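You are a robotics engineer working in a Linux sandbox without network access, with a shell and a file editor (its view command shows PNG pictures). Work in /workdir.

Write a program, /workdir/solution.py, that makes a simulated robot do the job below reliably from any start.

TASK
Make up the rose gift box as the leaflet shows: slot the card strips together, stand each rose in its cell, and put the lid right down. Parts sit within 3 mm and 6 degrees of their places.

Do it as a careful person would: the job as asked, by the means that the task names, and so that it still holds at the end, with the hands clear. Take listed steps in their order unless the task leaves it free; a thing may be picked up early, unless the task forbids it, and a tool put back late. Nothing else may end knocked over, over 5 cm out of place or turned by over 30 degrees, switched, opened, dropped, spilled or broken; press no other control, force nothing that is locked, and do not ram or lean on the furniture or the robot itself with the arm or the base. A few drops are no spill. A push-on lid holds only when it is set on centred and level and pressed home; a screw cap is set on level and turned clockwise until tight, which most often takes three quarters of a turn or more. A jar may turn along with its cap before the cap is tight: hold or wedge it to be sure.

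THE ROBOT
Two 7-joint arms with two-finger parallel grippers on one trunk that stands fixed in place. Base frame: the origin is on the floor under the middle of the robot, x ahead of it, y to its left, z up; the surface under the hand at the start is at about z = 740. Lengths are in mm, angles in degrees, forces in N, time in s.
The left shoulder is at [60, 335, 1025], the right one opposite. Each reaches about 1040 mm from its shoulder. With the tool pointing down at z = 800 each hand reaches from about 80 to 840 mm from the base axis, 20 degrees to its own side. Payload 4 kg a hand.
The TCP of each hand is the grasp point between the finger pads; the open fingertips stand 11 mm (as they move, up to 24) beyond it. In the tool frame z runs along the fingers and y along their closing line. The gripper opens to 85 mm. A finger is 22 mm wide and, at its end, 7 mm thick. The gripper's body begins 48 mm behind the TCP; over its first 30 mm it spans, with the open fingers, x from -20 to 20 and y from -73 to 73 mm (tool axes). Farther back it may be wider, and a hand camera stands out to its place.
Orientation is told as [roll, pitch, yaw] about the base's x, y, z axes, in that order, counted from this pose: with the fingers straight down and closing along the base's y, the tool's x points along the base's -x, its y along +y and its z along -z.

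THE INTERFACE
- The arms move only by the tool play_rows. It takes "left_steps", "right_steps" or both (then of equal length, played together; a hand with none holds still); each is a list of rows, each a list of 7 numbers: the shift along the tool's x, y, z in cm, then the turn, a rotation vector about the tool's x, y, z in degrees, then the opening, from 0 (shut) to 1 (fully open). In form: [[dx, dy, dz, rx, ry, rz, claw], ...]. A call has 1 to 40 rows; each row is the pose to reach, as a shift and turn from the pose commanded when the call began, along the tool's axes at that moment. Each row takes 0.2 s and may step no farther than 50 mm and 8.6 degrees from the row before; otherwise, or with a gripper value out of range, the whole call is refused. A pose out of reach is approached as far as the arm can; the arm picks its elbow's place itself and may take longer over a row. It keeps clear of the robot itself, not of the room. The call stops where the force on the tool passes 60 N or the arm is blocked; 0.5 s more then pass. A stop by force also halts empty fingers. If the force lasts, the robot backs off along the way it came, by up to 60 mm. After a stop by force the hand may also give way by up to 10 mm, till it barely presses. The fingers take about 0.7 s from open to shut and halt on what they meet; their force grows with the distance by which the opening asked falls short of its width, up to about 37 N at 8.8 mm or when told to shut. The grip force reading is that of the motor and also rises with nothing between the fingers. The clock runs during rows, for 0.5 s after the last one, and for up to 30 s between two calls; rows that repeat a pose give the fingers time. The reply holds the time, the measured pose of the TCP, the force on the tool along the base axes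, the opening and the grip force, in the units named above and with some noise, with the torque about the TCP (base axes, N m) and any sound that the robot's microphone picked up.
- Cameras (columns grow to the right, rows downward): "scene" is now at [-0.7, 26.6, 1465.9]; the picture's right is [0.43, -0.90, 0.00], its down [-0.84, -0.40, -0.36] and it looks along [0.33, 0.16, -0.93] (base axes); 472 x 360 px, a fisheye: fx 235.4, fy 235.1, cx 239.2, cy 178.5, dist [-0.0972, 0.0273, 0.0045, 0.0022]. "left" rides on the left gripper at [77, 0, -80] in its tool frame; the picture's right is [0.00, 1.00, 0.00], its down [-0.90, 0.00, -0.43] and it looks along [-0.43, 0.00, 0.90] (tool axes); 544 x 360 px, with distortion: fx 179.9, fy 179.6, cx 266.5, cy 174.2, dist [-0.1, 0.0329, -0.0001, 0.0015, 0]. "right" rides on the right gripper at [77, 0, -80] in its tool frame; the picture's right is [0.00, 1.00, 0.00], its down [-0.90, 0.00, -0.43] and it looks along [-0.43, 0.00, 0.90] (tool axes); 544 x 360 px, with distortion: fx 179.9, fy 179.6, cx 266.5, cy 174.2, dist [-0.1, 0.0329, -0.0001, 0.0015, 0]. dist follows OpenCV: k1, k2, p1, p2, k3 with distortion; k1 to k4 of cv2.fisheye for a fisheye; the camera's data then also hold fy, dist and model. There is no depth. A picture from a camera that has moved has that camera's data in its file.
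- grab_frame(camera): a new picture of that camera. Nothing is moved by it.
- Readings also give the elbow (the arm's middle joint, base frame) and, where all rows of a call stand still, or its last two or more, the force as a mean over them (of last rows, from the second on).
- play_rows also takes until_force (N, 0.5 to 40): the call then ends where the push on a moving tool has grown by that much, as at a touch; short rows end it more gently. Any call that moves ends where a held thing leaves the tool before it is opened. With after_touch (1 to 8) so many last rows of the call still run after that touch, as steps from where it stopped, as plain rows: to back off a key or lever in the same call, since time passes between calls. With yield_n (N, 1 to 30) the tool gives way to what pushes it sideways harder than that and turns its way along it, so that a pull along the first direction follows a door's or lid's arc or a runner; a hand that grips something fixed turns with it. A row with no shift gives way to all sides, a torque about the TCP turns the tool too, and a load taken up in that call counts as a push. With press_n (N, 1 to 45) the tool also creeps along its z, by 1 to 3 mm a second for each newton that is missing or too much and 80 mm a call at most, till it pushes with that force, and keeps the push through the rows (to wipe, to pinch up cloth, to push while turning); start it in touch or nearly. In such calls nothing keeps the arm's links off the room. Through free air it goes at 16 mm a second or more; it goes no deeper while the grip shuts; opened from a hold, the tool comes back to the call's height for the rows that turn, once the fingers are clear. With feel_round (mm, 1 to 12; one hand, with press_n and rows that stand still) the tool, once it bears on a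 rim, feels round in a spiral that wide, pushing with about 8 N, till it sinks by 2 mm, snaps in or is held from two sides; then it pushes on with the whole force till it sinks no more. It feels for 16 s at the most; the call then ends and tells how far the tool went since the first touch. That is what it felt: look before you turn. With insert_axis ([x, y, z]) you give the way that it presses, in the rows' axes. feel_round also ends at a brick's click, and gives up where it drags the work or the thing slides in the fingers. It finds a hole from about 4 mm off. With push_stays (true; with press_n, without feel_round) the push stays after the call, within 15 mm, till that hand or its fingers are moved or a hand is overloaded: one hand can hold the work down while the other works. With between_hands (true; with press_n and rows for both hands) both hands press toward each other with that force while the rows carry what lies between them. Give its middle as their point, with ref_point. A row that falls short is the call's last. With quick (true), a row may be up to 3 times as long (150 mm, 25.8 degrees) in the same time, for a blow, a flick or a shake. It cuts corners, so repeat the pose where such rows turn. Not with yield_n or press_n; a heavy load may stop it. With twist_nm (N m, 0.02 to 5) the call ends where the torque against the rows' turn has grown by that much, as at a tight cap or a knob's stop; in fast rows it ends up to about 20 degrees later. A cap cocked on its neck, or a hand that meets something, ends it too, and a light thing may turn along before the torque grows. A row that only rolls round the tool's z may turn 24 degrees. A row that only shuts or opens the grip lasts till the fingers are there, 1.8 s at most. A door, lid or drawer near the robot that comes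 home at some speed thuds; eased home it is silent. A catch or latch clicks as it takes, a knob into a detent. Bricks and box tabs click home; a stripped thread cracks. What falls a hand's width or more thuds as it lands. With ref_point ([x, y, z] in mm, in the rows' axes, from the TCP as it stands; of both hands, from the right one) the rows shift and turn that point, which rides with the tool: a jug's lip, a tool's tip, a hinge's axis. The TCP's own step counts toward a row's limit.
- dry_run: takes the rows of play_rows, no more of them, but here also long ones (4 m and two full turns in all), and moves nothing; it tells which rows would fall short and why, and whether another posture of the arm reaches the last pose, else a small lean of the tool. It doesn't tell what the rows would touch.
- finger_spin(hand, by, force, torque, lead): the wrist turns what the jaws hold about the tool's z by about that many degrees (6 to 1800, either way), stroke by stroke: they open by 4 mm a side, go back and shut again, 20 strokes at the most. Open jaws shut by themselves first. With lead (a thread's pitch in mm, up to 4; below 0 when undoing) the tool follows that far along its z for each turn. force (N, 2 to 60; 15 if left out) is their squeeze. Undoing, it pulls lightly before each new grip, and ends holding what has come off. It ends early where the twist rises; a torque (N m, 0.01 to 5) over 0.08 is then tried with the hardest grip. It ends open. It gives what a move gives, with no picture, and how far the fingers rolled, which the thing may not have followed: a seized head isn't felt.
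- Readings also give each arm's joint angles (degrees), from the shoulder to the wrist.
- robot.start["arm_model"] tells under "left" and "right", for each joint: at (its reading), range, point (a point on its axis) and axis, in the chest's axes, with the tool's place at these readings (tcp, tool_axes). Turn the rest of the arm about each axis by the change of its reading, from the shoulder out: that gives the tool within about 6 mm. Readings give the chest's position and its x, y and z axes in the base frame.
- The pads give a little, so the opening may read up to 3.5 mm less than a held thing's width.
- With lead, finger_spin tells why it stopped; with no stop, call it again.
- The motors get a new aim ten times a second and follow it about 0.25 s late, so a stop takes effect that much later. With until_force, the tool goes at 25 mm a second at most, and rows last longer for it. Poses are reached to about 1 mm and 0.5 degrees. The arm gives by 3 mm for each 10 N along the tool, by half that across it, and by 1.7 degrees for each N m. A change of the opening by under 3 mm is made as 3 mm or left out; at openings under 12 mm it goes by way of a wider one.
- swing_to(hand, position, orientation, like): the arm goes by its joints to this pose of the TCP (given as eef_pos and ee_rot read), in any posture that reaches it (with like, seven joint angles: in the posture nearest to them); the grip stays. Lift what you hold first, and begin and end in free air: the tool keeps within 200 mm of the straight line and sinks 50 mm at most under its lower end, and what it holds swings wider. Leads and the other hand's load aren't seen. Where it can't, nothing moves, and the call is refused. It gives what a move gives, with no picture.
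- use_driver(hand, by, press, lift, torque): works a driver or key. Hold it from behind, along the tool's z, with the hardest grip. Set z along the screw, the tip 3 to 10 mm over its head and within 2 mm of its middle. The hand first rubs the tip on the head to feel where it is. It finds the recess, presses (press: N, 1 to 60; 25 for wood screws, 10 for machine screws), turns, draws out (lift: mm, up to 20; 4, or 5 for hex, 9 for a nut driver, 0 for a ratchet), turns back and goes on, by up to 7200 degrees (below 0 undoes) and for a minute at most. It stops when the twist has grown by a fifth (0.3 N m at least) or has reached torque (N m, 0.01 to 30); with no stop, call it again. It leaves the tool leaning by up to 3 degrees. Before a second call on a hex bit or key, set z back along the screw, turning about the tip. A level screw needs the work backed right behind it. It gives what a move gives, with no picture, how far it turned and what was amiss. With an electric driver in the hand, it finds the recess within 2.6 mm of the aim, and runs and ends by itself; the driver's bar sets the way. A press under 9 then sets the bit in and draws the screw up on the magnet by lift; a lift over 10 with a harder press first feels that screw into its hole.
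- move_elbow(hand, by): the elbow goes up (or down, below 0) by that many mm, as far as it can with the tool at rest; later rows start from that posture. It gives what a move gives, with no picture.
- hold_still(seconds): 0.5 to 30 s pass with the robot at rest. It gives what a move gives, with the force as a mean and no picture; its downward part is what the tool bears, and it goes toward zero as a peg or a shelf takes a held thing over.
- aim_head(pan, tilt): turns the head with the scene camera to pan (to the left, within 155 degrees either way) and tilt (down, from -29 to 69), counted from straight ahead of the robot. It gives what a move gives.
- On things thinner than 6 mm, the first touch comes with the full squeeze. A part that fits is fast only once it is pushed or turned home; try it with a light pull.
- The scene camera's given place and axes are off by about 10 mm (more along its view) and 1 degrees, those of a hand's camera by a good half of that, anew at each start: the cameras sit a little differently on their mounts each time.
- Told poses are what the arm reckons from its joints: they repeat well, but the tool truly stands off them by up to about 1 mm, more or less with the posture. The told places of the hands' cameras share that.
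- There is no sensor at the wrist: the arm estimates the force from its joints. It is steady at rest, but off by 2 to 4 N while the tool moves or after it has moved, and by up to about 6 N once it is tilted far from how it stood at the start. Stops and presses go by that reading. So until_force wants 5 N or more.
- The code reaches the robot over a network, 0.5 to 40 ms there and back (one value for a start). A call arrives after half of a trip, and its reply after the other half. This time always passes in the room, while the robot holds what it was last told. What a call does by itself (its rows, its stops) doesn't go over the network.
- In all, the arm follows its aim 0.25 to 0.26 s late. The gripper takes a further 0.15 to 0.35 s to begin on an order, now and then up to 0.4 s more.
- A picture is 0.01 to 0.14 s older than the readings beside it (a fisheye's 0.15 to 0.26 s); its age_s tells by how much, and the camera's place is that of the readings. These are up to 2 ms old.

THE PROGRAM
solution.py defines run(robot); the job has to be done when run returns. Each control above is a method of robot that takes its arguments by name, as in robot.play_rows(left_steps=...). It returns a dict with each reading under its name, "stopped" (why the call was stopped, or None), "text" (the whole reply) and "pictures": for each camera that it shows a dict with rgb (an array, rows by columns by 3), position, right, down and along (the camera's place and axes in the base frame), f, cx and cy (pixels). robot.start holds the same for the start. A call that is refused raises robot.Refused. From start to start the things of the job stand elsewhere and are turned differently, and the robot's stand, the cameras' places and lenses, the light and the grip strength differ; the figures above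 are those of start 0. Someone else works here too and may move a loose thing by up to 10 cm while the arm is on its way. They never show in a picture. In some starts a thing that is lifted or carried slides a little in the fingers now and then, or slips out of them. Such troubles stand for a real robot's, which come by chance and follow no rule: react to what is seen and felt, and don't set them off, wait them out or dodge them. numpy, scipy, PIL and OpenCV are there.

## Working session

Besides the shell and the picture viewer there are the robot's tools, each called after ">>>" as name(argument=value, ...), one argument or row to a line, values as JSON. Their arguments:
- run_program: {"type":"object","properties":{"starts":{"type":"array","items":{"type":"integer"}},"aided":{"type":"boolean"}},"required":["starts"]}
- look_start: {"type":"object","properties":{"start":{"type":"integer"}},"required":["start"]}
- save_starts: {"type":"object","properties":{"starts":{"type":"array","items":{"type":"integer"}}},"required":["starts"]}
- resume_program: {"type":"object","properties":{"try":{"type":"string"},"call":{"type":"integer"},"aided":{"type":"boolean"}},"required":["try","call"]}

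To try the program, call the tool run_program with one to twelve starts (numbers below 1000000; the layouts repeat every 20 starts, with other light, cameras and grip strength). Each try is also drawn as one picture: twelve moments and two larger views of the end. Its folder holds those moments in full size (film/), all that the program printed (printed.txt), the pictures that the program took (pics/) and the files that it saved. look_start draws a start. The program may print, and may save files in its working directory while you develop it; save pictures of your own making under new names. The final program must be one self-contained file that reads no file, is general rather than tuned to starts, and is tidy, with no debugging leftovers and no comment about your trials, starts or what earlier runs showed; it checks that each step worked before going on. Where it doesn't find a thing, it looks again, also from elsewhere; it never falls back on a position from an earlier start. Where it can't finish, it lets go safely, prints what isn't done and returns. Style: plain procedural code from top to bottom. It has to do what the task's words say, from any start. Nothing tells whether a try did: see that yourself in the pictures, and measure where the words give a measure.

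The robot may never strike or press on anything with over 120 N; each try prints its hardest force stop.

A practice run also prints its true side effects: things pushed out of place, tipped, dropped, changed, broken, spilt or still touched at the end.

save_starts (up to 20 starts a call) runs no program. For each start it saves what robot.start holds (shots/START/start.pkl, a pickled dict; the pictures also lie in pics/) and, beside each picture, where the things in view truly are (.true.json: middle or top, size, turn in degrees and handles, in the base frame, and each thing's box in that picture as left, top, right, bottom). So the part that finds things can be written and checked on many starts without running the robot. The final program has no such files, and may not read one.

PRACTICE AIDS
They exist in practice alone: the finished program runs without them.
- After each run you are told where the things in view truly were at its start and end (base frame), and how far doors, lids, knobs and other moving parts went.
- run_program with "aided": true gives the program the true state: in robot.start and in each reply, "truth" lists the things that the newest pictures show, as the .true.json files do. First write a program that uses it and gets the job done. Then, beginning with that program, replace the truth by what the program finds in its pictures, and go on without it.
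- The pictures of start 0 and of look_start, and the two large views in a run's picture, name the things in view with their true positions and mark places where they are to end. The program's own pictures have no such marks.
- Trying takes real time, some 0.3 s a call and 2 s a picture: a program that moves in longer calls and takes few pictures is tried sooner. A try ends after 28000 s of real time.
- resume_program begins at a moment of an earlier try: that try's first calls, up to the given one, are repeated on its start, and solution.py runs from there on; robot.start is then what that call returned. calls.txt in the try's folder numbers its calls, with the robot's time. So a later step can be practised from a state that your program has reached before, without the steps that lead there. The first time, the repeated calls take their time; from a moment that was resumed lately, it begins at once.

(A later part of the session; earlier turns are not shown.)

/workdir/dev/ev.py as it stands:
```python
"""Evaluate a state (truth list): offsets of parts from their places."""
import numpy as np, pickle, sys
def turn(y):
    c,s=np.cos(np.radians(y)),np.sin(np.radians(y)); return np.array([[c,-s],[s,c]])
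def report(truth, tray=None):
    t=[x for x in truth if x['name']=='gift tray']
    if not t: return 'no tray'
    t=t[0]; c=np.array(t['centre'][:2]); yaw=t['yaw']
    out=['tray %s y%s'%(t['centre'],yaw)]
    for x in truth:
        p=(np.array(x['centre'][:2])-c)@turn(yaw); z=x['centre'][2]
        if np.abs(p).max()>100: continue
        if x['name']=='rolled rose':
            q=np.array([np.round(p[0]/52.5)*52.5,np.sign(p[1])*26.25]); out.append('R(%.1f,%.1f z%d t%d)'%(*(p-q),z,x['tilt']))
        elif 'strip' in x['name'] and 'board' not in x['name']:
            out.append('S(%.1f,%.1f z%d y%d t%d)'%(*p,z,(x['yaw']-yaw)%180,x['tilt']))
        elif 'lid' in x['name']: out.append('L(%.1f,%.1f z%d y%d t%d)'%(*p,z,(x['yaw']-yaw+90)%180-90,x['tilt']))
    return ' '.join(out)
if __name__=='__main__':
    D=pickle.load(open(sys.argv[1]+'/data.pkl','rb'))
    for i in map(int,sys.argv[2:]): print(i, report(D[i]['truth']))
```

```bash
cd /workdir && sed -n 1,420p dev/p1.py
```

```text
"""Makes up the rose gift box: card grid, six roses, lid.

Lengths are in mm and angles in degrees. A pose is [x, y, z, roll, pitch, yaw] of a hand;
a spot is [x, y, yaw] of a thing that lies level.
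"""
import cv2
import numpy as np
from scipy import ndimage
from scipy.optimize import least_squares
from scipy.spatial.transform import Rotation

# The things.
TABLE, FLOOR, BOARD, RIM = 740., 744., 754., 770.    # heights: table, tray's floor, boards, tray's rim and strips
CREST, WALL, FLANGE = (79.45, 53.45), (80.4, 54.4), (87.2, 61.1)    # half sizes of the tray
BOARD_HALF = (130, 115)
LONG, SHORT, TALL, PITCH = 155., 102., 26., 52.5    # the strips' lengths and height, the cells' pitch
SLOTS = [(LONG, 0, 0), (SHORT, -PITCH / 2, 90), (SHORT, PITCH / 2, 90)]    # length, place along the tray, turn
AHEAD = {LONG: 8, SHORT: 32}    # a strip is held this far from its middle, with the camera over its rear end
CELLS = [("red", -1, 1), ("yellow", 0, 1), ("pink", 1, 1), ("pink", -1, -1), ("yellow", 0, -1), ("red", 1, -1)]
BASE = np.array([[-19.7, 12.7], [-12.3, 12]])    # a rose's outline, as rings of (height, radius)
ROSE = np.r_[BASE, [[3, 21.7], [5.6, 21.7], [12, 18.8], [18.5, 13]]]
RIBBON_WIDE, RIBBON_LONG, RIBBON_DROP = 6.85, 58.85, 44.5
LID_TOP, LID_HIGH = (84.3, 58.3), 49.3

# The robot.
SIDE = {"left": 1, "right": -1}
POSTURE = [0, 25, -25, 90, 12, 70, 70]
WRIST = 310.    # from the TCP to the wrist
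NEAR, REACH = 242., 714.    # the least and the most that is asked from shoulder to wrist
TIP_SHUT, TIP_ROSE = 24., 22.    # fingertips beyond the TCP
CLEAR, HIGH = 880., 1030.    # TCP heights for carrying and for an overview
SHIFTS = [(0, 0), (-60, 70), (30, -70)]    # of the places from which a search is made again

robot = None
now = {}    # the newest readings
aim = {}    # each hand's commanded pose
opening = {}    # each hand's commanded opening
taken = {}    # for a hand that holds a thing: where and how it took it
parked = set()    # the hands that are out of the way
mount = {}    # each hand camera's offset from its told place: shift and turn in its own axes
cast = {}    # each hand camera's colour cast and brightness
scene = {}    # where the tray, the boards and the leaflet were last seen, and where the lid was first taken
placings = []    # the cell of each rose that has been let go in the tray


class Hitch(Exception):
    """A step has gone wrong and has to be begun again with a fresh look."""


# ---------------------------------------------------------------- geometry

def turn(yaw):
    c, s = np.cos(np.radians(yaw)), np.sin(np.radians(yaw))
    return np.array([[c, -s, 0], [s, c, 0], [0, 0, 1]])


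def place(spot, points):
    """Points given in a thing's own frame, in the base frame."""
    return np.asarray(points, float) @ turn(spot[2]).T + [spot[0], spot[1], 0]


def local(spot, points):
    return (np.asarray(points, float) - [spot[0], spot[1], 0]) @ turn(spot[2])


def rotation(pose):
    return Rotation.from_euler("xyz", pose[3:], degrees=True).as_matrix()


def axes(pose):
    """The tool's x, y and z as columns."""
    return rotation(pose) * [-1, 1, -1]


def nearest(angle, to, period=360):
    return angle + period * np.round((to - angle) / period)


def posed(position, matrix, yaw):
    """The pose of a position and a rotation matrix, with its yaw counted near the given one."""
    pose = np.r_[position, Rotation.from_matrix(matrix).as_euler("xyz", degrees=True)]
    pose[5] = nearest(pose[5], yaw)
    return pose


def raised(pose, by):
    return pose + np.array([0, 0, by, 0, 0, 0])


def backed(pose, by):
    """The pose, drawn back along the fingers."""
    return np.r_[pose[:3] - by * axes(pose)[:, 2], pose[3:]]


def grid(xs, ys, z):
    x, y = np.meshgrid(xs, ys, indexing="ij")
    return np.stack([x, y, np.full(x.shape, z, float)], -1)


def box_gap(points, spot, half, top):
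    """How far points are outside a level box; below 0 inside it."""
    out = np.concatenate([abs(local(spot, points)[..., :2]) - half, points[..., 2:] - top], -1)
    return np.linalg.norm(np.maximum(out, 0), axis=-1) + np.minimum(out.max(-1), 0)


def extent(rings, slope):
    """How far a body of rings reaches in a direction whose cosine to their axis is slope."""
    slope = np.asarray(slope)[..., None]
    return (rings[:, 0] * slope + rings[:, 1] * np.sqrt(np.maximum(1 - slope ** 2, 1e-9))).max(-1)


# ---------------------------------------------------------------- moving

def shoulder(hand):
    return np.array([60, 335 * SIDE[hand], 1025.])


def bearing(hand, point):
    return np.degrees(np.arctan2(point[1] - shoulder(hand)[1], point[0] - shoulder(hand)[0]))


def wrist_yaw(hand, point, twist):
    """The hand's yaw over a point, for a twist of the wrist; it can twist from 0 to 360."""
    return bearing(hand, point) + SIDE[hand] * twist


def easy_yaw(hand, point, yaw, period=180):
    """Of the yaws that do the same job, the one that is well within the wrist's range."""
    return nearest(yaw, wrist_yaw(hand, point, 125), period)


def stretch(hand, pose):
    return np.linalg.norm(pose[:3] - WRIST * axes(pose)[:, 2] - shoulder(hand))


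def strain(hand, pose):
    """How far a pose is beyond the arm's reach or too near to its shoulder; below 0 where it is neither."""
    return max(stretch(hand, pose) - REACH, NEAR - stretch(hand, pose))


def within_reach(hand, pose, pivot=None):
    """The pose, leant about pivot toward the shoulder or away from it as far as the arm needs."""
    pose = np.array(pose, float)
    pivot = pose[:3].copy() if pivot is None else np.asarray(pivot, float)
    way = turn(bearing(hand, pose))[:, 1] * (-1 if stretch(hand, pose) > REACH else 1)
    lean = Rotation.from_rotvec(way / 4, degrees=True).as_matrix()
    for _ in range(200):
        if strain(hand, pose) <= 0:
            break
        pose = posed(pivot + lean @ (pose[:3] - pivot), lean @ rotation(pose), pose[5])
    return pose


def measured(hand):
    pose = np.r_[now[hand + "_eef_pos"], now[hand + "_ee_rot"]].astype(float)
    pose[5] = nearest(pose[5], aim[hand][5])
    return pose


def width(hand):
    return now[hand + "_grip_width"]


def move(hand, goal, step=40., hold=0, **options):
    """Moves a hand in a straight line. Tells whether it got there."""
    parked.discard(hand)
    change = goal - aim[hand]
    count = int(np.ceil(max(np.linalg.norm(change[:3]) / step, abs(change[3:]).sum() / 8.3, 1)))
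    path = list(np.linspace(aim[hand], goal, count + 1)[1:]) + [np.array(goal, float)] * hold
    batch = 40 if abs(change[3:]).sum() < 150 else 18
    for first in range(0, len(path), batch):
        start, frame, part = aim[hand], axes(aim[hand]), path[first:first + batch]
        rows = [[*(pose[:3] - start[:3]) @ frame / 10,
                 *Rotation.from_matrix(frame.T @ axes(pose)).as_rotvec(degrees=True), opening[hand] / 85]
                for pose in part]
        now.update(robot.play_rows(**{hand + "_steps": np.array(rows).tolist()}, **options))
        aim[hand] = part[-1]
        miss = measured(hand) - aim[hand]
        short = now["stopped"] or np.linalg.norm(miss[:3]) > 5 or abs(miss[3:]).max() > 2.5
        if short:
            aim[hand] = measured(hand)
        if hand in taken and width(hand) < taken[hand]["least"]:
            del taken[hand]
            raise Hitch("it has slipped out of the hand")
        if now["stopped"] and change.any() and not options:
            raise Hitch(now["stopped"])
        if short:
            return False
    return True


def feel(hand, goal, step=3., force=8):
    """Moves slowly and stops at a touch. Tells how far from the goal the hand is left."""
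    for _ in range(2):
        if move(hand, goal, step, until_force=force):
            break
    return np.linalg.norm(measured(hand)[:3] - goal[:3])


def grip(hand, to):
    opening[hand] = to
    move(hand, aim[hand], hold=5)
    return width(hand)


def rise(hand, z=CLEAR, step=25.):
    if aim[hand][2] < z - 1:
        move(hand, within_reach(hand, raised(aim[hand], z - aim[hand][2])), step)


def park(hand):
    """Takes a hand up and aside, and puts its arm into the usual posture."""
    if hand in parked:
        return
    rise(hand, 950)
    pose = np.array([400, 380 * SIDE[hand], HIGH, 0, 0, 90 * SIDE[hand]])
    if abs(aim[hand][1]) < 300 and aim[hand][2] < HIGH - 20 or aim[hand][0] > 550:
        move(hand, np.r_[pose[:2], HIGH, 0, 0, aim[hand][5]])
    now.update(robot.swing_to(hand=hand, position=pose[:3].tolist(), orientation=pose[3:].tolist(), like=POSTURE))
    aim[hand] = pose
    parked.add(hand)


def travel(hand, goal, z=CLEAR):
    """Goes to a pose by way of a height at which nothing stands, once the other hand is out of the way."""
    park("right" if hand == "left" else "left")
    rise(hand, z)
    if goal[2] < z - 1:
        move(hand, within_reach(hand, raised(goal, z - goal[2])))
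    return move(hand, goal, hold=1)


def take(hand, pose, wide, shut, least, most, down=0):
    """Feels its way to a grasp, or up to down beyond it, grips and lifts. Tells whether it holds a thing."""
    pose = within_reach(hand, pose, backed(pose, -TIP_ROSE)[:3])
    opening[hand] = wide
    travel(hand, within_reach(hand, backed(pose, 40)), 850)
    there = feel(hand, backed(pose, down), 4) < 3
    if there and (not down or feel(hand, backed(pose, -down), 1.5, 6) < down + 3):
        if least < grip(hand, shut) < most:
            taken[hand] = {"pose": measured(hand), "wide": wide, "least": least}
            move(hand, within_reach(hand, raised(aim[hand], 45)), 6)
            return True
        grip(hand, wide)
    move(hand, within_reach(hand, backed(pose, 40)), 10)
    return False


def release(hand, wide):
    del taken[hand]
    grip(hand, wide)
    move(hand, within_reach(hand, backed(aim[hand], 35)), 8)


def set_down(hand, pose, wide, z=CLEAR):
    """Lowers what a hand holds to a pose or till it touches, and lets go."""
    pose = within_reach(hand, pose, backed(pose, -TIP_ROSE)[:3])
    travel(hand, within_reach(hand, raised(pose, 35)), z)
    feel(hand, pose)
    release(hand, wide)


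def empty_hands():
    """Puts back what the hands hold, and parks them."""
    for hand in list(taken):
        set_down(hand, taken[hand]["pose"], taken[hand]["wide"])
    for hand in SIDE:
        park(hand)


def persist(what, tries, step, *arguments):
    """Repeats a step till it sees its work done. Tells whether it came to that."""
    for attempt in range(tries):
        try:
            empty_hands()
            if step(attempt, *arguments):
                return True
        except (Hitch, robot.Refused) as hitch:
            print(f"Trouble with {what}: {hitch}")
    return False


# ---------------------------------------------------------------- pictures

def camera(pic, fix=None):
    fix = mount[pic["hand"]] if fix is None else fix
    frame = np.array([pic["right"], pic["down"], pic["along"]], float).T
    return pic["position"] + frame @ fix[:3], frame @ Rotation.from_rotvec(fix[3:], degrees=True).as_matrix()


def project(pic, points, fix=None):
    origin, frame = camera(pic, fix)
    seen = (np.asarray(points, float) - origin) @ frame
    x, y = np.moveaxis(seen[..., :2] / np.maximum(seen[..., 2:], 1), -1, 0)
    k1, k2, p1, p2, k3 = pic["dist"]
    r = x * x + y * y
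    gain = 1 + r * (k1 + r * (k2 + r * k3))
    return np.stack([pic["cx"] + pic["f"] * (x * gain + 2 * p1 * x * y + p2 * (r + 2 * x * x)),
                     pic["cy"] + pic["fy"] * (y * gain + p1 * (r + 2 * y * y) + 2 * p2 * x * y)], -1)


def on_level(pic, pixels, z):
    """Where the lines of sight through these pixels meet a level plane."""
    lens = np.array([[pic["f"], 0, pic["cx"]], [0, pic["fy"], pic["cy"]], [0, 0, 1]])
    flat = cv2.undistortPointsIter(np.array(pixels, float).reshape(-1, 1, 2), lens, np.array(pic["dist"], float),
                                   None, None, (cv2.TERM_CRITERIA_COUNT, 30, 0))[:, 0]
    origin, frame = camera(pic)
    ways = np.c_[flat, np.ones(len(flat))] @ frame.T
    return origin + ways * (z - origin[2]) / ways[:, 2:]


def sample(image, pixels, outside=0.):
    where = np.clip(pixels, -9, 9999).astype(np.float32).reshape(-1, pixels.shape[-2], 2)
    values = cv2.remap(image.astype(np.float32), where, None, cv2.INTER_LINEAR, borderValue=[outside] * 4)
    return values.reshape(pixels.shape[:-1] + image.shape[2:])


def hues(rgb):
    """Red against green and blue against green, as logarithms: shade doesn't change them."""
    light = np.log(rgb.astype(np.float32) + 6)
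    return light[..., 0] - light[..., 1], light[..., 2] - light[..., 1]


def learn_cast(pic):
    """Takes a camera's colour cast and brightness from the wood of the table."""
    x, y = pic["position"][:2]
    rgb = sample(pic["rgb"], project(pic, grid(np.arange(380, 760, 4), y + np.arange(-250, 250, 4), TABLE)))
    warm, blue = hues(rgb)
    wood = (blue < -.14) & (blue > -.5) & (warm > .04) & (warm < .35) & (rgb[..., 1] > 80)
    cast[pic["hand"]] = np.median(warm[wood]) - .15, np.median(blue[wood]) + .26, np.median(rgb[wood][:, 0])


def gripper_mask(pic):
    """The pixels that the hand itself hides; with a wide margin till the camera's true place is known."""
    half, tip = pic["width"] / 2, TIP_SHUT - 13 * (pic["width"] / 85) ** 2.6
    parts = [[(x, y, z) for x in (-20, 20) for y in (-45, 45) for z in (-48, -70)]]
    for side in (-1, 1):
        finger = ((11, half, tip), (11, half + 8, tip), (11, half + 15, tip - 16), (11, half, tip - 40))
        links = ((20, half + 1, tip - 40), (14, half + 29, tip - 42), (14, 75, -68), (20, 6, -70))
        parts += [[(x * way, side * y, z) for x, y, z in part for way in (-1, 1)] for part in (finger, links)]
    mask = np.zeros(pic["rgb"].shape[:2], np.uint8)
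    for part in parts:
        pixels = project(pic, pic["pose"][:3] + np.array(part) @ axes(pic["pose"]).T)
        cv2.fillConvexPoly(mask, cv2.convexHull(np.clip(pixels, -2000, 2000).astype(np.int32)), 1)
    return ndimage.distance_transform_edt(mask == 0) < (4 if mount[pic["hand"]].any() else 16)


def sort_colours(pic):
    """Adds to a picture the colour measures and masks by which things are found."""
    red_cast, blue_cast, exposure = cast[pic["hand"]]
    smooth = cv2.GaussianBlur(pic["rgb"].astype(np.float32), (0, 0), .6)
    warm, blue = hues(smooth)
    warm, blue = warm - red_cast, blue - blue_cast
    level = pic["rgb"] / exposure * np.exp([-red_cast, 0, -blue_cast])
    pic.update(warm=warm, blue=blue, light=level.mean(-1), tan=level[..., 1] - level[..., 2])
    pic["hidden"] = gripper_mask(pic)
    pic["wood"] = (blue < -.13) & (blue > -.48) & (warm > -.02) & (warm < .32)
    pic["purple"] = (blue > .3) & (blue > warm + .05)
    pic["green"] = warm < -.1
    tawny, bright = (warm < .7) & (warm > -.05), blue < -1.12
    pic["yellow"] = tawny & (blue < -.58) & ndimage.binary_dilation(tawny & bright, iterations=2)
    dull = np.minimum(blue, 0)
    low, high = ndimage.minimum_filter(dull, 7), ndimage.maximum_filter(dull, 7)
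    golden = (dull < -.39) | (low < -.39) & (2 * dull < low + high) | (dull < ndimage.minimum_filter(high, 7) - .15)
    pic["gold"] = tawny & golden & ~ndimage.binary_dilation(bright, iterations=4)
    deep = (warm > .8) & (blue < .6 * warm) & ((warm > 1.15) | (blue < .1))
    pic["red"] = (warm > .55) & ndimage.binary_dilation(deep, iterations=2)
    pic["pink"] = (warm > .24) & (blue > -.1) & ~pic["purple"] & ~ndimage.binary_dilation(deep, iterations=3)
    return pic


def look(hand):
    pic = dict(robot.grab_frame(camera=hand)["pictures"][hand], hand=hand, pose=measured(hand), width=width(hand))
    if hand not in cast:
        learn_cast(pic)
    return sort_colours(pic)


def view(hand, target, distance, yaw, slant=25.5, pitch=0.):
    """The pose from which a hand's camera sees target from a distance, slant off the fingers' direction."""
    pose = np.array([0, 0, 0, 0, pitch, yaw], float)
    sight = distance * np.array([-np.sin(np.radians(slant)), 0, np.cos(np.radians(slant))])
    pose[:3] = target - axes(pose) @ (sight + [77, 0, -80])
    return within_reach(hand, pose, target)


def look_from(hand, pose, z=CLEAR):
    rise(hand, min(z, pose[2]))
    if hand not in taken:
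        opening[hand] = 85
    travel(hand, pose, min(z, pose[2]))
    return look(hand)


def overview(hand, places):
    """Pictures from high above these places."""
    pics = []
    for x, y in places:
        pose = within_reach(hand, [min(x, 580), y, HIGH, 0, 0, 90 * SIDE[hand]])
        pics.append(look_from(hand, pose, 950))
    return pics


def table_map(pics, name, xs, ys, z):
    """A measure laid out on a level plane, each place from the nearest picture that shows it; else nan."""
    points = grid(xs, ys, z)
    best, values = np.full(points.shape[:2], np.inf), np.full(points.shape[:2], np.nan)
    for pic in pics:
        pixels = project(pic, points)
        distance = np.linalg.norm(points - camera(pic)[0], axis=-1)
        better = (distance < best) & (sample(pic["hidden"], pixels, 1) == 0)
        best[better], values[better] = distance[better], sample(pic[name], pixels)[better]
    return values


def around(centre, half, step):
    return [middle + np.arange(-half, half + 1, step) for middle in centre[:2]]


def best_match(values, xs, ys, pattern, size, yaws=range(0, 180, 3), allowed=True):
```

```bash
cd /workdir && sed -n 420,860p dev/p1.py
```

```text
def best_match(values, xs, ys, pattern, size, yaws=range(0, 180, 3), allowed=True):
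    """The spot where a map is highest on a pattern's inner part and lowest on its outer part, and by how much."""
    step = xs[1] - xs[0]
    steps = step * np.arange(-(size // step), size // step + 1)
    found = []
    for yaw in yaws:
        inner, outer = pattern(*np.moveaxis((grid(steps, steps, 0) @ turn(yaw))[..., :2], -1, 0))
        score = cv2.filter2D(values.astype(np.float32), -1, inner / inner.sum() - outer / outer.sum(),
                             borderType=cv2.BORDER_REPLICATE) * allowed
        i, j = np.unravel_index(score.argmax(), score.shape)
        found.append((score[i, j], xs[i], ys[j], yaw))
    score, *spot = max(found)
    return np.array(spot, float), score


def box_pattern(half_x, half_y):
    def pattern(x, y):
        out = np.maximum(abs(x) - half_x, abs(y) - half_y)
        return (out < -2) & (out > -25), (out > 2) & (out < 14)
    return pattern


def spot_board(pics, side):
    """The spot of the board on this side of the tray, with its x pointing away from the robot."""
    xs, ys = around([520, 290 * side], 330, 2.)
    wood = np.nan_to_num(table_map(pics, "wood", xs, ys, 750), nan=.5)
    return best_match(1 - wood, xs, ys, box_pattern(*BOARD_HALF), 200, range(-44, 45))[0]


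def seek(pic, image, points, along, outward, reach, ridge=False, fix=None):
    """Looks across lines of a model for the steepest rise outward, or for the brightest ridge.

    Gives the pixels found, the directions in which they were sought, and their strength (0 if none).
    """
    centre = project(pic, points, fix)
    tangent = project(pic, points + along, fix) - centre
    tangent /= np.maximum(np.linalg.norm(tangent, axis=1, keepdims=True), 1e-9)
    normal = tangent[:, ::-1] * [1, -1]
    normal *= np.where(((project(pic, points + outward, fix) - centre) * normal).sum(1) < 0, -1, 1)[:, None]
    steps = np.arange(-reach - 3, reach + 3.1, .25)
    pixels = centre[:, None] + steps[:, None] * normal[:, None]
    profile = sum(sample(image, pixels + k * tangent[:, None]) for k in range(-2, 3)) / 5
    answer = ndimage.gaussian_filter1d(profile, 3, order=1, mode="nearest") * 4
    if ridge:
        answer = -np.gradient(answer, axis=1) * 4
    peak = answer[:, 12:-12].argmax(1) + 12
    before, top, after = (answer[np.arange(len(peak)), peak + k] for k in (-1, 0, 1))
    shift = steps[peak] + .125 * (before - after) / np.minimum(before + after - 2 * top, -1e-9)
    good = (top >= before) & (top >= after) & (sample(pic["hidden"], pixels, 1).max(1) == 0)
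    return centre + np.clip(shift, -reach, reach)[:, None] * normal, normal, top * good


def misfit(pic, marks, points, fix=None):
    """How far, in pixels, points lie off the marks (point, pixel, direction) that were found for them."""
    return ((project(pic, points, fix) - marks[:, 3:5]) * marks[:, 5:7]).sum(1)


def settle(errors, start, reach):
    """A least-squares fit that lets strays count for little."""
    return least_squares(errors, start, loss="soft_l1" if reach > 3 else "cauchy", f_scale=1 if reach > 3 else .4)


# ---------------------------------------------------------------- the tray

def rectangle(half, z):
    """Points round a level rectangle, with the way along it and the way out of it at each."""
    rows = []
    for out in np.array([[1, 0, 0], [-1, 0, 0], [0, 1, 0], [0, -1, 0]]):
        way = out[[1, 0, 2]]
        length = abs(way[:2]) @ half - 8
        rows += [(out * [*half, 0] + t * way + [0, 0, z], way, out)
                 for t in np.linspace(-length, length, 24 if out[1] else 16)]
    return [np.array(part, float) for part in zip(*rows)]


def tray_marks(pic, tray, reach, fix=None):
    """Marks on the tray's outline against the wood and, in a close search, on the crest of its rim."""
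    crest, along, outward = rectangle(CREST, RIM)
    along, outward = along @ turn(tray[2]).T, outward @ turn(tray[2]).T
    edges = np.array([rectangle(*edge)[0] for edge in ((WALL, RIM), (FLANGE, FLOOR), (FLANGE, TABLE))])
    sight = place(tray, edges) - camera(pic, fix)[0]
    outline = edges[((sight * outward).sum(-1) / -sight[..., 2]).argmax(0), np.arange(len(crest))]
    marks = []
    for points, image, ridge in [(outline, "tan", False)] + [(crest, "light", True)] * (reach <= 3):
        pixel, normal, strength = seek(pic, pic[image], place(tray, points), along, outward, reach, ridge, fix)
        marks.append(np.c_[points, pixel, normal][strength > .012])
    return np.concatenate(marks)


def spot_tray(pics, near, half):
    """The tray's rough spot: a patch of its size that is no wood and has wood all round it."""
    xs, ys = around(near, half, 3.)
    wood = np.nan_to_num(table_map(pics, "wood", xs, ys, 762), nan=.5)
    spot, score = best_match(1 - wood, xs, ys, box_pattern(85, 59), 120)
    spot[2] = nearest(spot[2], near[2], 180)
    return spot if score > .5 else None


def track_tray(pic, tray):
    """The tray's exact spot from one picture and a rough spot; or None."""
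    for reach in (7, 4, 2):
        marks = tray_marks(pic, tray, reach)
        if len(marks) < 30:
            return None
        fit = settle(lambda spot: misfit(pic, marks, place(spot, marks[:, :3])), tray, reach)
        tray = fit.x
    close, ends = abs(fit.fun) < .8, abs(marks[:, 0]) > CREST[0] - 1
    return tray if min((close & ends).sum(), (close & ~ends).sum()) >= 14 else None


def fit_tray(pic, near):
    tray = spot_tray([pic], near, 210)
    return None if tray is None else track_tray(pic, tray)


def search_tray(hand, attempt):
    """The tray's rough spot from high above; or None."""
    near = scene.get("tray", [560, 20, 0])
    dx, dy = SHIFTS[attempt % 3]
    places = [(near[0] - 40 + dx, near[1] + dy + aside * SIDE[hand]) for aside in (90, -40)]
    return spot_tray(overview(hand, places), near, 330)


def calibrate(attempt, hand):
    """Finds how a hand's camera truly sits, from views of the tray's rim from all sides. Tells whether it did."""
    tray = search_tray(hand, attempt)
    if tray is None:
        return False
    pics, marks = [], []
    for twist, aside, pitch in ((35, 0, 0), (100, 0, 0), (180, 90, 0), (180, -90, 0), (180, 0, 25), (270, 0, 0)):
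        yaw = wrist_yaw(hand, tray, twist)
        pic = look_from(hand, view(hand, place([*tray[:2], yaw], [0, aside, RIM]), 195, yaw, pitch=pitch))
        spot = spot_tray([pic], tray, 150)
        if spot is not None:
            pics.append(pic)
            marks.append(tray_marks(pic, spot, 7))
    if len(pics) < 5:
        return False

    def errors(x):
        return np.concatenate([misfit(pic, found, place(x[6:], found[:, :3]), x[:6])
                               for pic, found in zip(pics, marks)] + [x[:6] / [25, 25, 40, 3, 3, 3]])

    x = settle(errors, np.r_[mount[hand], tray], 7).x
    for reach in (4, 2.5, 2):
        marks = [tray_marks(pic, x[6:], reach, x[:6]) for pic in pics]
        x = settle(errors, x, reach).x
    if any((abs(misfit(pic, found, place(x[6:], found[:, :3]), x[:6])) < .8).sum() <= 50
           for pic, found in zip(pics, marks)):
        return False
    mount[hand], scene["tray"] = x[:6], x[6:]
    return True


def find_tray(hand, yaw, height=195, slant=25.5):
    """Measures the tray afresh with the hand at a yaw counted from the tray's own. Gives the picture."""
    lost = False
    for attempt in range(4):
        tray = search_tray(hand, attempt - 1) if lost else scene["tray"]
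        if tray is None:
            continue
        pose = view(hand, place(tray, [0, 0, RIM]), height, easy_yaw(hand, tray, tray[2] + yaw), slant)
        pic = look_from(hand, pose)
        fitted = fit_tray(pic, tray)
        lost = fitted is None
        if not lost:
            scene["tray"] = fitted
            if np.linalg.norm(fitted[:2] - tray[:2]) < 15:
                return pic
    raise Hitch("the tray isn't to be found")


# ---------------------------------------------------------------- the strips
# A strip's pose is that of the middle of its top edge; its x runs along it and its z up its face.

def on_strip(strip, points):
    return strip[:3] + np.asarray(points, float) @ rotation(strip).T


def reverse(strip):
    """The same pose of a strip, counted from its other end."""
    return np.r_[strip[:3], -strip[3:5], strip[5] + 180]


def strip_corners(strip, length, tall=TALL):
    return on_strip(strip, np.array([[-1, 0, 0], [1, 0, 0], [1, 0, -1], [-1, 0, -1]]) * [length / 2, 0, tall])


def seat(slot):
    """The pose of a strip that sits in this slot."""
    return np.r_[place(scene["tray"], [slot[1], 0, RIM]), 0, 0, scene["tray"][2] + slot[2]]


def hide_seated(pic, slots):
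    """Marks the strips that sit in these slots as hidden, so that only loose ones show."""
    mask = np.zeros(pic["hidden"].shape, np.uint8)
    for slot in slots:
        pixels = np.clip(project(pic, strip_corners(seat(slot), slot[0])), -2000, 2000)
        cv2.fillConvexPoly(mask, pixels.round().astype(np.int32), 1)
    pic["hidden"] |= ndimage.binary_dilation(mask, iterations=3)
    return pic


def spot_strip(pics, length):
    """A strip's rough spot: a golden line of its length, at the tray if one lies there; or None."""
    def pattern(x, y):
        x, y = abs(x) - length / 2, abs(y)
        return (x < -3) & (y < 1.5), (x > 9) & (x < 18) & (y < 3)

    xs, ys = np.arange(220, 800, 1.5), np.arange(scene["tray"][1] - 190, 620, 1.5)
    maps = np.array([table_map([pic], "gold", xs, ys, 760) for pic in pics])
    gold = ndimage.maximum_filter(np.nan_to_num(maps), (1, 3, 3)).sum(0) / np.maximum((maps >= 0).sum(0), 2)
    at_tray = box_gap(grid(xs, ys, 760), scene["tray"], FLANGE, RIM) < 0
    spot, score = best_match(gold, xs, ys, pattern, 99, allowed=at_tray)
    if score < .55:
        spot, score = best_match(gold, xs, ys, pattern, 99)
    return spot if score >= .55 else None


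def strip_border(pic, spot, length):
    """Points round the golden patch at a spot, as they show on the level of the rim."""
    flat = grid(np.arange(-length / 2 - 45, length / 2 + 45, .5), np.arange(-50, 50, .5), RIM)
    pixels = project(pic, place(spot, flat))
    hidden = sample(pic["hidden"], pixels, 1) > 0
    parts, _ = ndimage.label((sample(pic["gold"], pixels) > .5) & ~hidden)
    core = parts[(abs(flat[..., 0]) < length / 2 - 10) & (abs(flat[..., 1]) < 9)]
    patch = ndimage.binary_fill_holes(np.isin(parts, core[core > 0]))
    border = patch & ~ndimage.binary_erosion(patch | hidden)
    return place(spot, flat[border])[::3, :2]


def border_gaps(pic, border, corners):
    """How far the points of a border lie outside the figure that these corners make in a picture."""
    origin = camera(pic)[0]
    corners = (origin + (corners - origin) * (RIM - origin[2]) / (corners[:, 2:] - origin[2]))[:, :2]
    sides, offsets = np.roll(corners, -1, 0) - corners, border[:, None] - corners
    share = np.clip((offsets * sides).sum(-1) / ((sides ** 2).sum(-1) + 1e-9), 0, 1)
    distance = np.linalg.norm(offsets - share[..., None] * sides, axis=-1).min(1)
    inside = abs(np.sign(sides[:, 0] * offsets[..., 1] - sides[:, 1] * offsets[..., 0]).sum(1)) == 4
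    return np.where(inside, -distance, distance)


def ends_show(pics, strip, length):
    """Whether the gold reaches to both ends of a strip at this pose, and no farther."""
    def ends(name, beyond):
        points = on_strip(strip, [[[way * (length / 2 + beyond), 0, -z] for z in (6, 8, 10)] for way in (-1, 1)])
        return np.array([sample(pic[name], project(pic, points)).mean(1) for pic in pics])

    inside, outside = ends("gold", -6) + ends("hidden", -6), ends("gold", 8) - ends("hidden", 8)
    return (inside > .5).sum(0).min() >= 2 and (outside > .5).sum(0).max() < 2


def notches(pics, strip, length):
    """How clearly the notches show where they belong: two at a long strip's top, one at a short strip's foot."""
    score = 0
    for x, z in ((-PITCH / 2, -7), (PITCH / 2, -7)) if length == LONG else ((0, 7 - TALL),):
        points = on_strip(strip, grid(x + np.arange(-9, 9.1), z + np.arange(-3, 4), 0)[..., [0, 2, 1]])
        for pic in pics:
            profile = sample(pic["blue"], project(pic, points)).mean(1)
            score += profile[6:-6].max() - np.median(profile)
    return score


def fit_strip(pics, spot, length):
    """A strip's pose from its outlines in several pictures; or None."""
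    borders = [(pic, strip_border(pic, spot, length)) for pic in pics]
    borders = [(pic, border) for pic, border in borders if len(border) > length * .6]
    if len(borders) < 2:
        return None

    def errors(x):
        corners = strip_corners(x[:6], length, x[6])
        gaps = [border_gaps(pic, border, corners) - x[7] for pic, border in borders]
        sunk = (TALL - x[6]) * np.sin(np.radians(x[3]))    # only an upright strip stands in a groove
        return np.concatenate(gaps + [np.full(60, x[7] - .5), np.full(60, sunk / 3)])

    limits = [-np.inf] * 6 + [14, -2], [np.inf] * 6 + [TALL + 1, 2]
    fits = []
    for roll, top in ((0, RIM), (-45, 765), (45, 765), (90, 750)):
        start = np.r_[place(spot, [0, -12 * np.sin(np.radians(roll)), top]), roll, 0, spot[2], 23, .5]
        rough = least_squares(errors, start, bounds=limits, loss="soft_l1", max_nfev=25)
        fits.append(least_squares(errors, rough.x, bounds=limits, loss="cauchy", f_scale=.7, max_nfev=25))
    fit = min(fits, key=lambda fit: fit.cost)
    strip, middle = fit.x[:6], on_strip(fit.x[:6], [0, 0, -fit.x[6] / 2])
    turned = abs(nearest(strip[5] - spot[2], 0, 180))
    if (abs(fit.fun) < 1).mean() < .55 or turned > 30 or middle[2] < TABLE - 4 or not ends_show(pics, strip, length):
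        return None
    flipped = np.r_[2 * middle - strip[:3], nearest(strip[3] + 180, 0), strip[4:]]
    strip[3] = nearest(strip[3], 0)
    if 50 < abs(strip[3]) < 130:
        return max(strip, flipped, key=lambda pose: notches(pics, pose, length))
    return min(strip, flipped, key=lambda pose: abs(pose[3]))


def study_strip(spot, length, seated):
    """Looks at a strip from four places across it. Gives its pose, or None."""
    spot = np.r_[spot[:2], easy_yaw("left", spot, spot[2])]
    poses = [np.r_[place(spot, [47, aside, CLEAR]), 0, 0, spot[2]] for aside in (-120, -45, 45, 120)]
    pics = [look_from("left", within_reach("left", pose, place(spot, [0, 0, RIM]))) for pose in poses]
    return fit_strip([hide_seated(pic, seated) for pic in pics], spot, length)


def search_strip(attempt, length, seated):
    """Looks for a loose strip all over its board and the tray. Gives its pose, or None."""
    y = scene["tray"][1] + 40
    pics = overview("left", np.array([(400, 350), (570, 350), (570, y), (400, y)]) + SHIFTS[attempt % 3])
    scene["rack"] = spot_board(pics, 1)
    spot = spot_strip([hide_seated(pic, seated) for pic in pics], length)
    return None if spot is None else study_strip(spot, length, seated)


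def sits(strip, slot):
    """Whether a strip stands right down in this slot."""
    x, y, z = local(seat(slot)[[0, 1, 5]], on_strip(strip, np.outer([-.5, .5], [slot[0], 0, 0]))).T
    return abs(x.mean()) < 4 and abs(y).max() < 2.5 and abs(z - RIM).max() < 3.5 and abs(strip[3]) < 12


def both_ways(strip):
    """A strip's pose counted from either end, as far as the wrist turns there; the easier one first."""
    ways = [np.r_[way[:5], easy_yaw("left", way, way[5], 360)] for way in (strip, reverse(strip))]
    ways.sort(key=lambda way: abs(way[5] - wrist_yaw("left", way, 125)))
    return [way for way in ways if way[5] > wrist_yaw("left", way, 25)]


def take_strip(strip, length):
    """Takes a standing strip by its faces wherever the fingers get in. Tells how far from its middle, or None."""
    for ahead in (AHEAD[length], length / 2 - 16, 16 - AHEAD[length] / 2):
        for way in both_ways(strip):
            angles = np.where(abs(way[3:5]) < [4, 1.5], 0, np.clip(way[3:5], -30, 30))
            pose = backed(np.r_[on_strip(way, [ahead, 0, -11]), angles, way[5]], TIP_SHUT)
            if take("left", pose, 20, 0, 1, 3.6):
                return ahead
    return None


def rest_strip(length, ahead):
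    """Stands the held strip on a free lane of its board, to take it afresh. Gives its spot there."""
    rack = scene["rack"]
    spot = np.r_[place(rack, [-20 - length / 2, 85, 0])[:2], rack[2] + 180]
    set_down("left", np.r_[place(spot, [ahead, 0, BOARD + 11 + TIP_SHUT]), 0, 0, spot[2]], 14)
    return spot


def pinch_strip(strip, length):
    """Takes a lying strip gently by its edges. Tells how far from its middle, and the side of its top; or None."""
    for ahead in (0, length / 2 - 22):
        for way in both_ways(strip):
            side = -np.sign(way[3])
            angles = np.array([way[3] + 90 * side, way[4]])
            angles = np.where(abs(angles) < [9, 3], 0, np.clip(angles, -30, 30))
            pose = backed(np.r_[on_strip(way, [ahead, 0, -TALL / 2]), angles, way[5]], TIP_SHUT - 2)
            if take("left", pose, 34, 24.3, 25.2, 27.2, down=5):
                return ahead, side
    return None


def stand_up(strip, length):
    """Lays a lying strip over its board's edge, takes it there by its faces and stands it up. Gives its spot."""
    pinch = pinch_strip(strip, length)
    if pinch is None:
        return None
    (ahead, side), rack = pinch, scene["rack"]
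    spot = np.r_[place(rack, [-113, 85, 0])[:2], rack[2] + 180]
    set_down("left", np.r_[place(spot, [ahead, 0, BOARD + 22]), 0, 0, spot[2]], 34)
    pose = backed(np.r_[place(spot, [37, 0, BOARD + 1.5]), -55 * side, 0, spot[2]], TIP_SHUT)
    return rest_strip(length, 37) if take("left", pose, 18, 0, 1, 3.6) else spot


def draw_free(strip, length, seated):
    """Draws a strip that the fingers can't get round away from the walls beside it. Gives its spot."""
    middle = on_strip(strip, [0, 0, -TALL / 2])
    spot, shifts = np.r_[middle[:2], both_ways(strip)[0][5]], np.arange(-24, 25, 3)
    points = place(spot, grid([-length / 4, 0, length / 4], shifts, 0))
    walls = [(scene["tray"], WALL), (scene["rack"], BOARD_HALF)] + [(seat(slot)[[0, 1, 5]], (slot[0] / 2, 0))
                                                                   for slot in seated]
    room = np.min([abs(box_gap(points, *wall, RIM)) for wall in walls], (0, 1))
    shift = place([0, 0, spot[2]], [0, shifts[(np.minimum(room, 30) - abs(shifts) / 20).argmax()], 0])
    pose = np.r_[middle + [0, 0, TIP_SHUT], 0, 0, spot[2]]
    opening["left"] = 0
    travel("left", raised(pose, 30))
    feel("left", raised(pose, -5), 2, 6)
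    move("left", aim["left"] + np.r_[shift, 0, 0, 0], 2, press_n=7)
    rise("left", step=10)
    return spot + shift


def strip_end(pic, pose, length):
    """How far ahead of its middle a hand at this pose truly holds a strip, from where its rear end shows."""
    spot, z = pose[[0, 1, 5]], pose[2] - TIP_SHUT + 11
    way, end = turn(spot[2]), place(spot, [[-AHEAD[length] - length / 2, 0, z]])
    pixel, _, strength = seek(pic, -pic["tan"], end, way[:, 1], -way[:, 0], 12)
    ahead = -local(spot, on_level(pic, pixel, z))[0, 0] - .5 - length / 2
    return ahead if strength[0] > .012 else AHEAD[length]


def insert_strip(slot, aside):
    """Lowers the held strip into its slot, that far aside of its aim. Tells whether it went in and was let go."""
    def over_slot(ahead):
        spot = np.r_[seat(slot)[:2], easy_yaw("left", scene["tray"], seat(slot)[5])]
        return within_reach("left", np.r_[place(spot, [ahead, 0, RIM - 11 + TIP_SHUT]) + shift, 0, 0, spot[2]])

    pic = find_tray("left", slot[2])
    shift = turn(scene["tray"][2]) @ [*aside, 0]
    pose = over_slot(strip_end(pic, pic["pose"], slot[0]))
    move("left", raised(pose, 50))
    move("left", raised(pose, 34), 5, hold=1)
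    pic = look("left")
    tray = track_tray(pic, scene["tray"])
    if tray is None:
        return False
    scene["tray"] = tray
    pose = over_slot(strip_end(pic, pic["pose"], slot[0]))
    move("left", raised(pose, 30), 5, hold=1)
    if feel("left", raised(pose, -2), 2) > 20:
        return False
    release("left", 14)
    return True


def slot_strip(attempt, count):
    """Gets the next strip into its slot from wherever it stands or lies. Tells whether it is seen to sit there."""
    slot, seated = SLOTS[count], SLOTS[:count]
    length, strip = slot[0], None
    if attempt:
        find_tray("left", slot[2])
        strip = study_strip(seat(slot)[[0, 1, 5]], length, seated)
    if strip is None:
        strip = search_strip(attempt, length, seated)
    for aside in ((0, 0), (0, 0), (.8, .8), (-.8, -.8), (0, 0)):
        if strip is None or sits(strip, slot):
            break
        spot = None
        if abs(strip[3]) > 50:
            spot = stand_up(strip, length)
        elif (ahead := take_strip(strip, length)) == AHEAD[length] and insert_strip(slot, aside):
            find_tray("left", slot[2])
            spot = seat(slot)[[0, 1, 5]]
        elif ahead is not None:
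            spot = rest_strip(length, ahead)
        strip = study_strip(draw_free(strip, length, seated) if spot is None else spot, length, seated)
    return strip is not None and sits(strip, slot)
```

```bash
cd /workdir && cat /tmp/c.py; cat dev/l1.py; cat dev/build.sh; cat dev/hl.sh; cat dev/res.py; ls runs/019; ls runs/019/* | head -30
```

```text
import sys; sys.path.insert(0,'dev')
from l1 import *
np.set_printoptions(suppress=True,precision=1)
ls=P.least_squares
def ls2(*a,**k):
    r=ls(*a,**k); global R; R=r; return r
P.least_squares=ls2
ims=[]
for run in sys.argv[1:]:
    D=pickle.load(open(f'runs/{run}/data.pkl','rb'))
    L=open(f'runs/{run}/log.txt').read().split('== fill_cell')[1:]
    import re
    idx=[int(re.search(r'pic (\d+) call',l)[1]) for l in L]
    best=max(idx,key=lambda i:(sum(t['name']=='rolled rose' and t['centre'][2]==764 for t in D[i]['truth']),i))
    for i in [best]:
      p=load(run,i); P.scene.update(p['scene'])
      tr=fit_tray(p,p['scene']['tray']); P.scene['tray']=p['scene']['tray'] if tr is None else tr; out=[]
      for c in CELLS:
        R=None; r=rose_in_cell(p,c); t=min([t for t in p['truth'] if t['name']=='rolled rose'],key=lambda t:np.linalg.norm(t['centre']-cell_centre(c)))
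        out.append('-' if R is None else '%s%s b%.1f m%.1f'%('' if r else 'X',(cell_centre(c)[:2]+R.x[:2]-t['centre'][:2]),R.x[2],np.median(abs(R.fun))))
      print(run[4:],i,' '.join(out))
      u,v=project(p,place(P.scene['tray'],[0,0,770])).astype(int); v=max(v,80)
      b=p['rgb'].copy()
      for n,col in (('pink',(255,0,255)),('red',(255,128,0)),('yellow',(0,255,255)),('green',(0,255,0))): b[p[n]]=col
      ims+=[cv2.resize(x[v-80:v+80,u-110:u+110],None,fx=1.7,fy=1.7) for x in (p['rgb'],b)]
save(tile(ims,4))
import sys,pickle; sys.path.insert(0,'dev')
from data import *
import prog as P
from prog import *
def load(run,i):
    D=pickle.load(open(f'runs/{run}/data.pkl','rb')); p=dict(D[i]); P.mount[p['hand']]=p['mount']; P.cast[p['hand']]=p['cast']; return sort_colours(p)
if __name__=='__main__':
  ims=[]
  for run,i in [('012_start9',71),('012_start2',85),('012_start2',86),('012_start2',88)]:
    p=load(run,i); held=p['pose']
    t=[x for x in p['truth'] if x['name']=='clear lid']
    lid=posed(held[:3]+axes(held)@[0,0,27], axes(held)@np.diag([-1.,1,-1]), held[5])
    print(run,i,held.round(1),t[0]['centre'],t[0]['yaw'],t[0]['tilt'])
    im=np.clip(128+p['tan']*600,0,255).astype(np.uint8); im=cv2.resize(np.dstack([im]*3),None,fx=3,fy=3,interpolation=cv2.INTER_CUBIC)
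    for z,half in ((0,(85,59)),(-49.3,(85,59))):
        pts=rectangle(half,z)[0]@rotation(lid).T+lid[:3]
        for u in project(p,pts): cv2.circle(im,tuple(((u+.5)*3).astype(int)),1,(255,0,0),-1)
    ims.append(im[200:800,400:1200])
  save(tile(ims,2))
cd /workdir; cat dev/p1.py dev/p2.py > dev/prog.py
if [ "$1" = clean ]; then cp dev/prog.py solution.py; else cat dev/prog.py dev/shim.py > solution.py; fi
python3 -m py_compile solution.py
grep -v "^      [0-9]\|^    pic\|track_tray\|spot_tray\|fit_tray\|strip_end" runs/$1/log.txt | sed 's/^ *//; s/ -> /:/; s/, /,/g; s/_strip//' | cut -c1-${2:-90} | tr '\n' '|' | sed 's/==/\n==/g'
import sys,glob,pickle,re; sys.path.insert(0,'dev')
from ev import report
for d in sorted(glob.glob('runs/%s_start*'%sys.argv[1]),key=lambda d:int(d.split('start')[1])):
    try: D=pickle.load(open(d+'/data.pkl','rb'))
    except Exception: print(d,'no data'); continue
    last=[p for p in D if p['truth'] and any(t['name']=='gift tray' for t in p['truth'])]
    print(d[5:],len(D),'pics',report(last[-1]['truth']) if last else '')ls: cannot access 'runs/019': No such file or directory
ls: cannot access 'runs/019/*': No such file or directory
```

```bash
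cd /workdir && ls -d runs/019*; python3 /tmp/c.py 019_start0 019_start3 019_start4 019_start10 019_start8 2>&1 | cut -c1-220; cat dev/shim.py | head -70
```

```text
runs/019_start0
runs/019_start10
runs/019_start3
runs/019_start4
runs/019_start8
start0 174 [ 0.3 -1.5] b0.9 m0.3 [ 1.2 -1.4] b0.9 m0.6 X[1.  1.4] b3.1 m1.1 X[ 1.4 -2.9] b3.3 m1.7 - -
start3 171 [-0.1 -0.4] b0.8 m0.3 [ 0.3 -0.5] b0.6 m0.7 X[ 2.9 -3.5] b4.2 m0.9 - - -
start4 195 [ 0.3 -1.5] b1.1 m0.3 [-0.2 -1. ] b1.4 m0.6 X[ 3.6 -0.2] b5.3 m1.8 - - -
start10 172 [ 0.1 -0.6] b0.9 m0.3 [-0.4 -0.3] b1.1 m0.5 X[ 3.3 -1.8] b3.4 m0.7 - - -
start8 256 [-0.2 -1.2] b1.0 m0.4 [ 0.3 -0.3] b0.7 m0.4 [0.5 0.2] b1.8 m0.2 [-1.4 -2.5] b2.7 m0.6 [ 0.2 -1.5] b0.7 m0.4 [ 0.8 -0.5] b1.2 m0.3


# ======== development logging
import pickle as _pk, time as _tm
_F = open('log.txt', 'w'); _PICS = []
def _r(v):
    if isinstance(v, dict): return {k: _r(x) for k, x in v.items() if k not in ('rgb',)} if 'rgb' not in v else 'pic%d' % v.get('n', -1)
    if isinstance(v, (list, tuple)): return [_r(x) for x in v]
    if isinstance(v, np.ndarray): return np.round(v, 1).tolist() if v.size < 13 else 'arr'
    if isinstance(v, (float, np.floating)): return round(float(v), 1)
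    if isinstance(v, np.integer): return int(v)
    return v
def dbg(*a): print(*[_r(x) for x in a], file=_F, flush=True)
def _wrap(name, args=True):
    f = globals()[name]
    def g(*a, **k):
        r = f(*a, **k)
        if name == 'rose_in_cell':
            if r: dbg('   cell', a[1][0][0], a[1][1:], local(scene['tray'], r['centre'])[:2] - local(scene['tray'], cell_centre(a[1]))[:2])
        elif name == 'spot_roses': dbg('   spot_roses', ' '.join('%s%d,%d(%.1f)' % (x['colour'][0], *x['centre'][:2], x['score']) for x in r))
        elif name == 'fit_rose': dbg('   fit_rose', r and [r['centre'], r['tilt']])
        else: dbg('  ', name, *(a if args else ()), '->', r)
        return r
    globals()[name] = g
def _enter(name):
    f = globals()[name]
    def g(*a, **k):
        dbg('==', name, *a, 't', now.get('time'), 'calls', _N[0]); return f(*a, **k)
    globals()[name] = g
for _n in ('spot_tray', 'fit_tray', 'track_tray', 'spot_strip', 'fit_strip', 'strip_end', 'spot_leaflet', 'spot_board', 'fit_rose', 'plan_grasp', 'spot_lid', 'fit_lid', 'take_rose', 'put_on_board', 'put_in_cell', 'spot_roses', 'sits', 'stand_up', 'take_strip', 'pinch_strip', 'draw_free', 'insert_strip', 'rest_strip', 'rose_in_cell', 'lid_is_down'):
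    if _n in globals(): _wrap(_n, False)
for _n in ('calibrate', 'slot_strip', 'fill_cell', 'close_box'):
    if _n in globals(): _enter(_n)
_N = [0]
class _Spy:
    def __init__(s, r): s.r = r; s.start = r.start; s.truth = None; s.Refused = r.Refused
    def __getattr__(s, n):
        def f(**k):
            _N[0] += 1; r = getattr(s.r, n)(**k)
            s.truth = r.get('truth') or getattr(s, 'truth', None) if n != 'grab_frame' else r.get('truth')
            return r
        return f
def _held(hand):
    m = measured(hand)
    return ['H:%s%s y%.0f t%s' % (t['name'][:8], np.round((t['centre'] - m[:3]) @ axes(m)).astype(int).tolist(), (t['yaw'] - m[5]) % 360, t['tilt']) for t in robot.truth or []
            if opening[hand] < width(hand) - .8 and 'board' not in t['name'] and np.linalg.norm(np.array(t['centre']) - m[:3] - 30 * axes(m)[:, 2]) < 45][:1]
_move = move
def move(hand, goal, *a, **k):
    try: ok = _move(hand, goal, *a, **k)
    except Hitch as e:
        dbg('      HITCH', _N[0], hand[0], np.array(goal, float), measured(hand), 'w', width(hand), str(e)[:90]); raise
    dbg('     ', _N[0], hand[0], np.array(goal, float), 'e', measured(hand)-goal, 'F', np.array(now[hand+'_ft_force']), 'w', width(hand), '' if ok else 'MISS J %s %s' % (np.round(now[hand+'_joint angles']).astype(int).tolist(), (now['stopped'] or '')[:70]), *_held(hand), *[l for l in now['text'].split('\n') if 'sound' in l.lower() or 'hear' in l.lower()])
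    return ok
_look = look
_LAST = {}
def look(hand):
    p = _look(hand); p['n'] = len(_PICS)
    _PICS.append({k: v for k, v in p.items() if k in ('position', 'right', 'down', 'along', 'f', 'cx', 'cy', 'fy', 'dist', 'rgb', 'hand', 'n')})
    _PICS[-1].update(pose=measured(hand), truth=robot.truth, mount=mount[hand].copy(), cast=cast[hand], scene=dict(scene), width=width(hand), call=_N[0])
    dbg('    pic', p['n'], 'call', _N[0], *['%s%s y%s t%s' % (t['name'][:9], t['centre'], t['yaw'], t['tilt']) for t in robot.truth or [] if np.linalg.norm(np.array(t['centre'])-measured(hand)[:3]) < 75])
    return p
_run = run
def run(r):
    try: _run(_Spy(r))
    finally:
        dbg('end', mount, scene, 'calls', _N[0], 'pics', len(_PICS)); _pk.dump(_PICS, open('data.pkl', 'wb')); _pk.dump(robot.truth, open('last.pkl', 'wb'))
```

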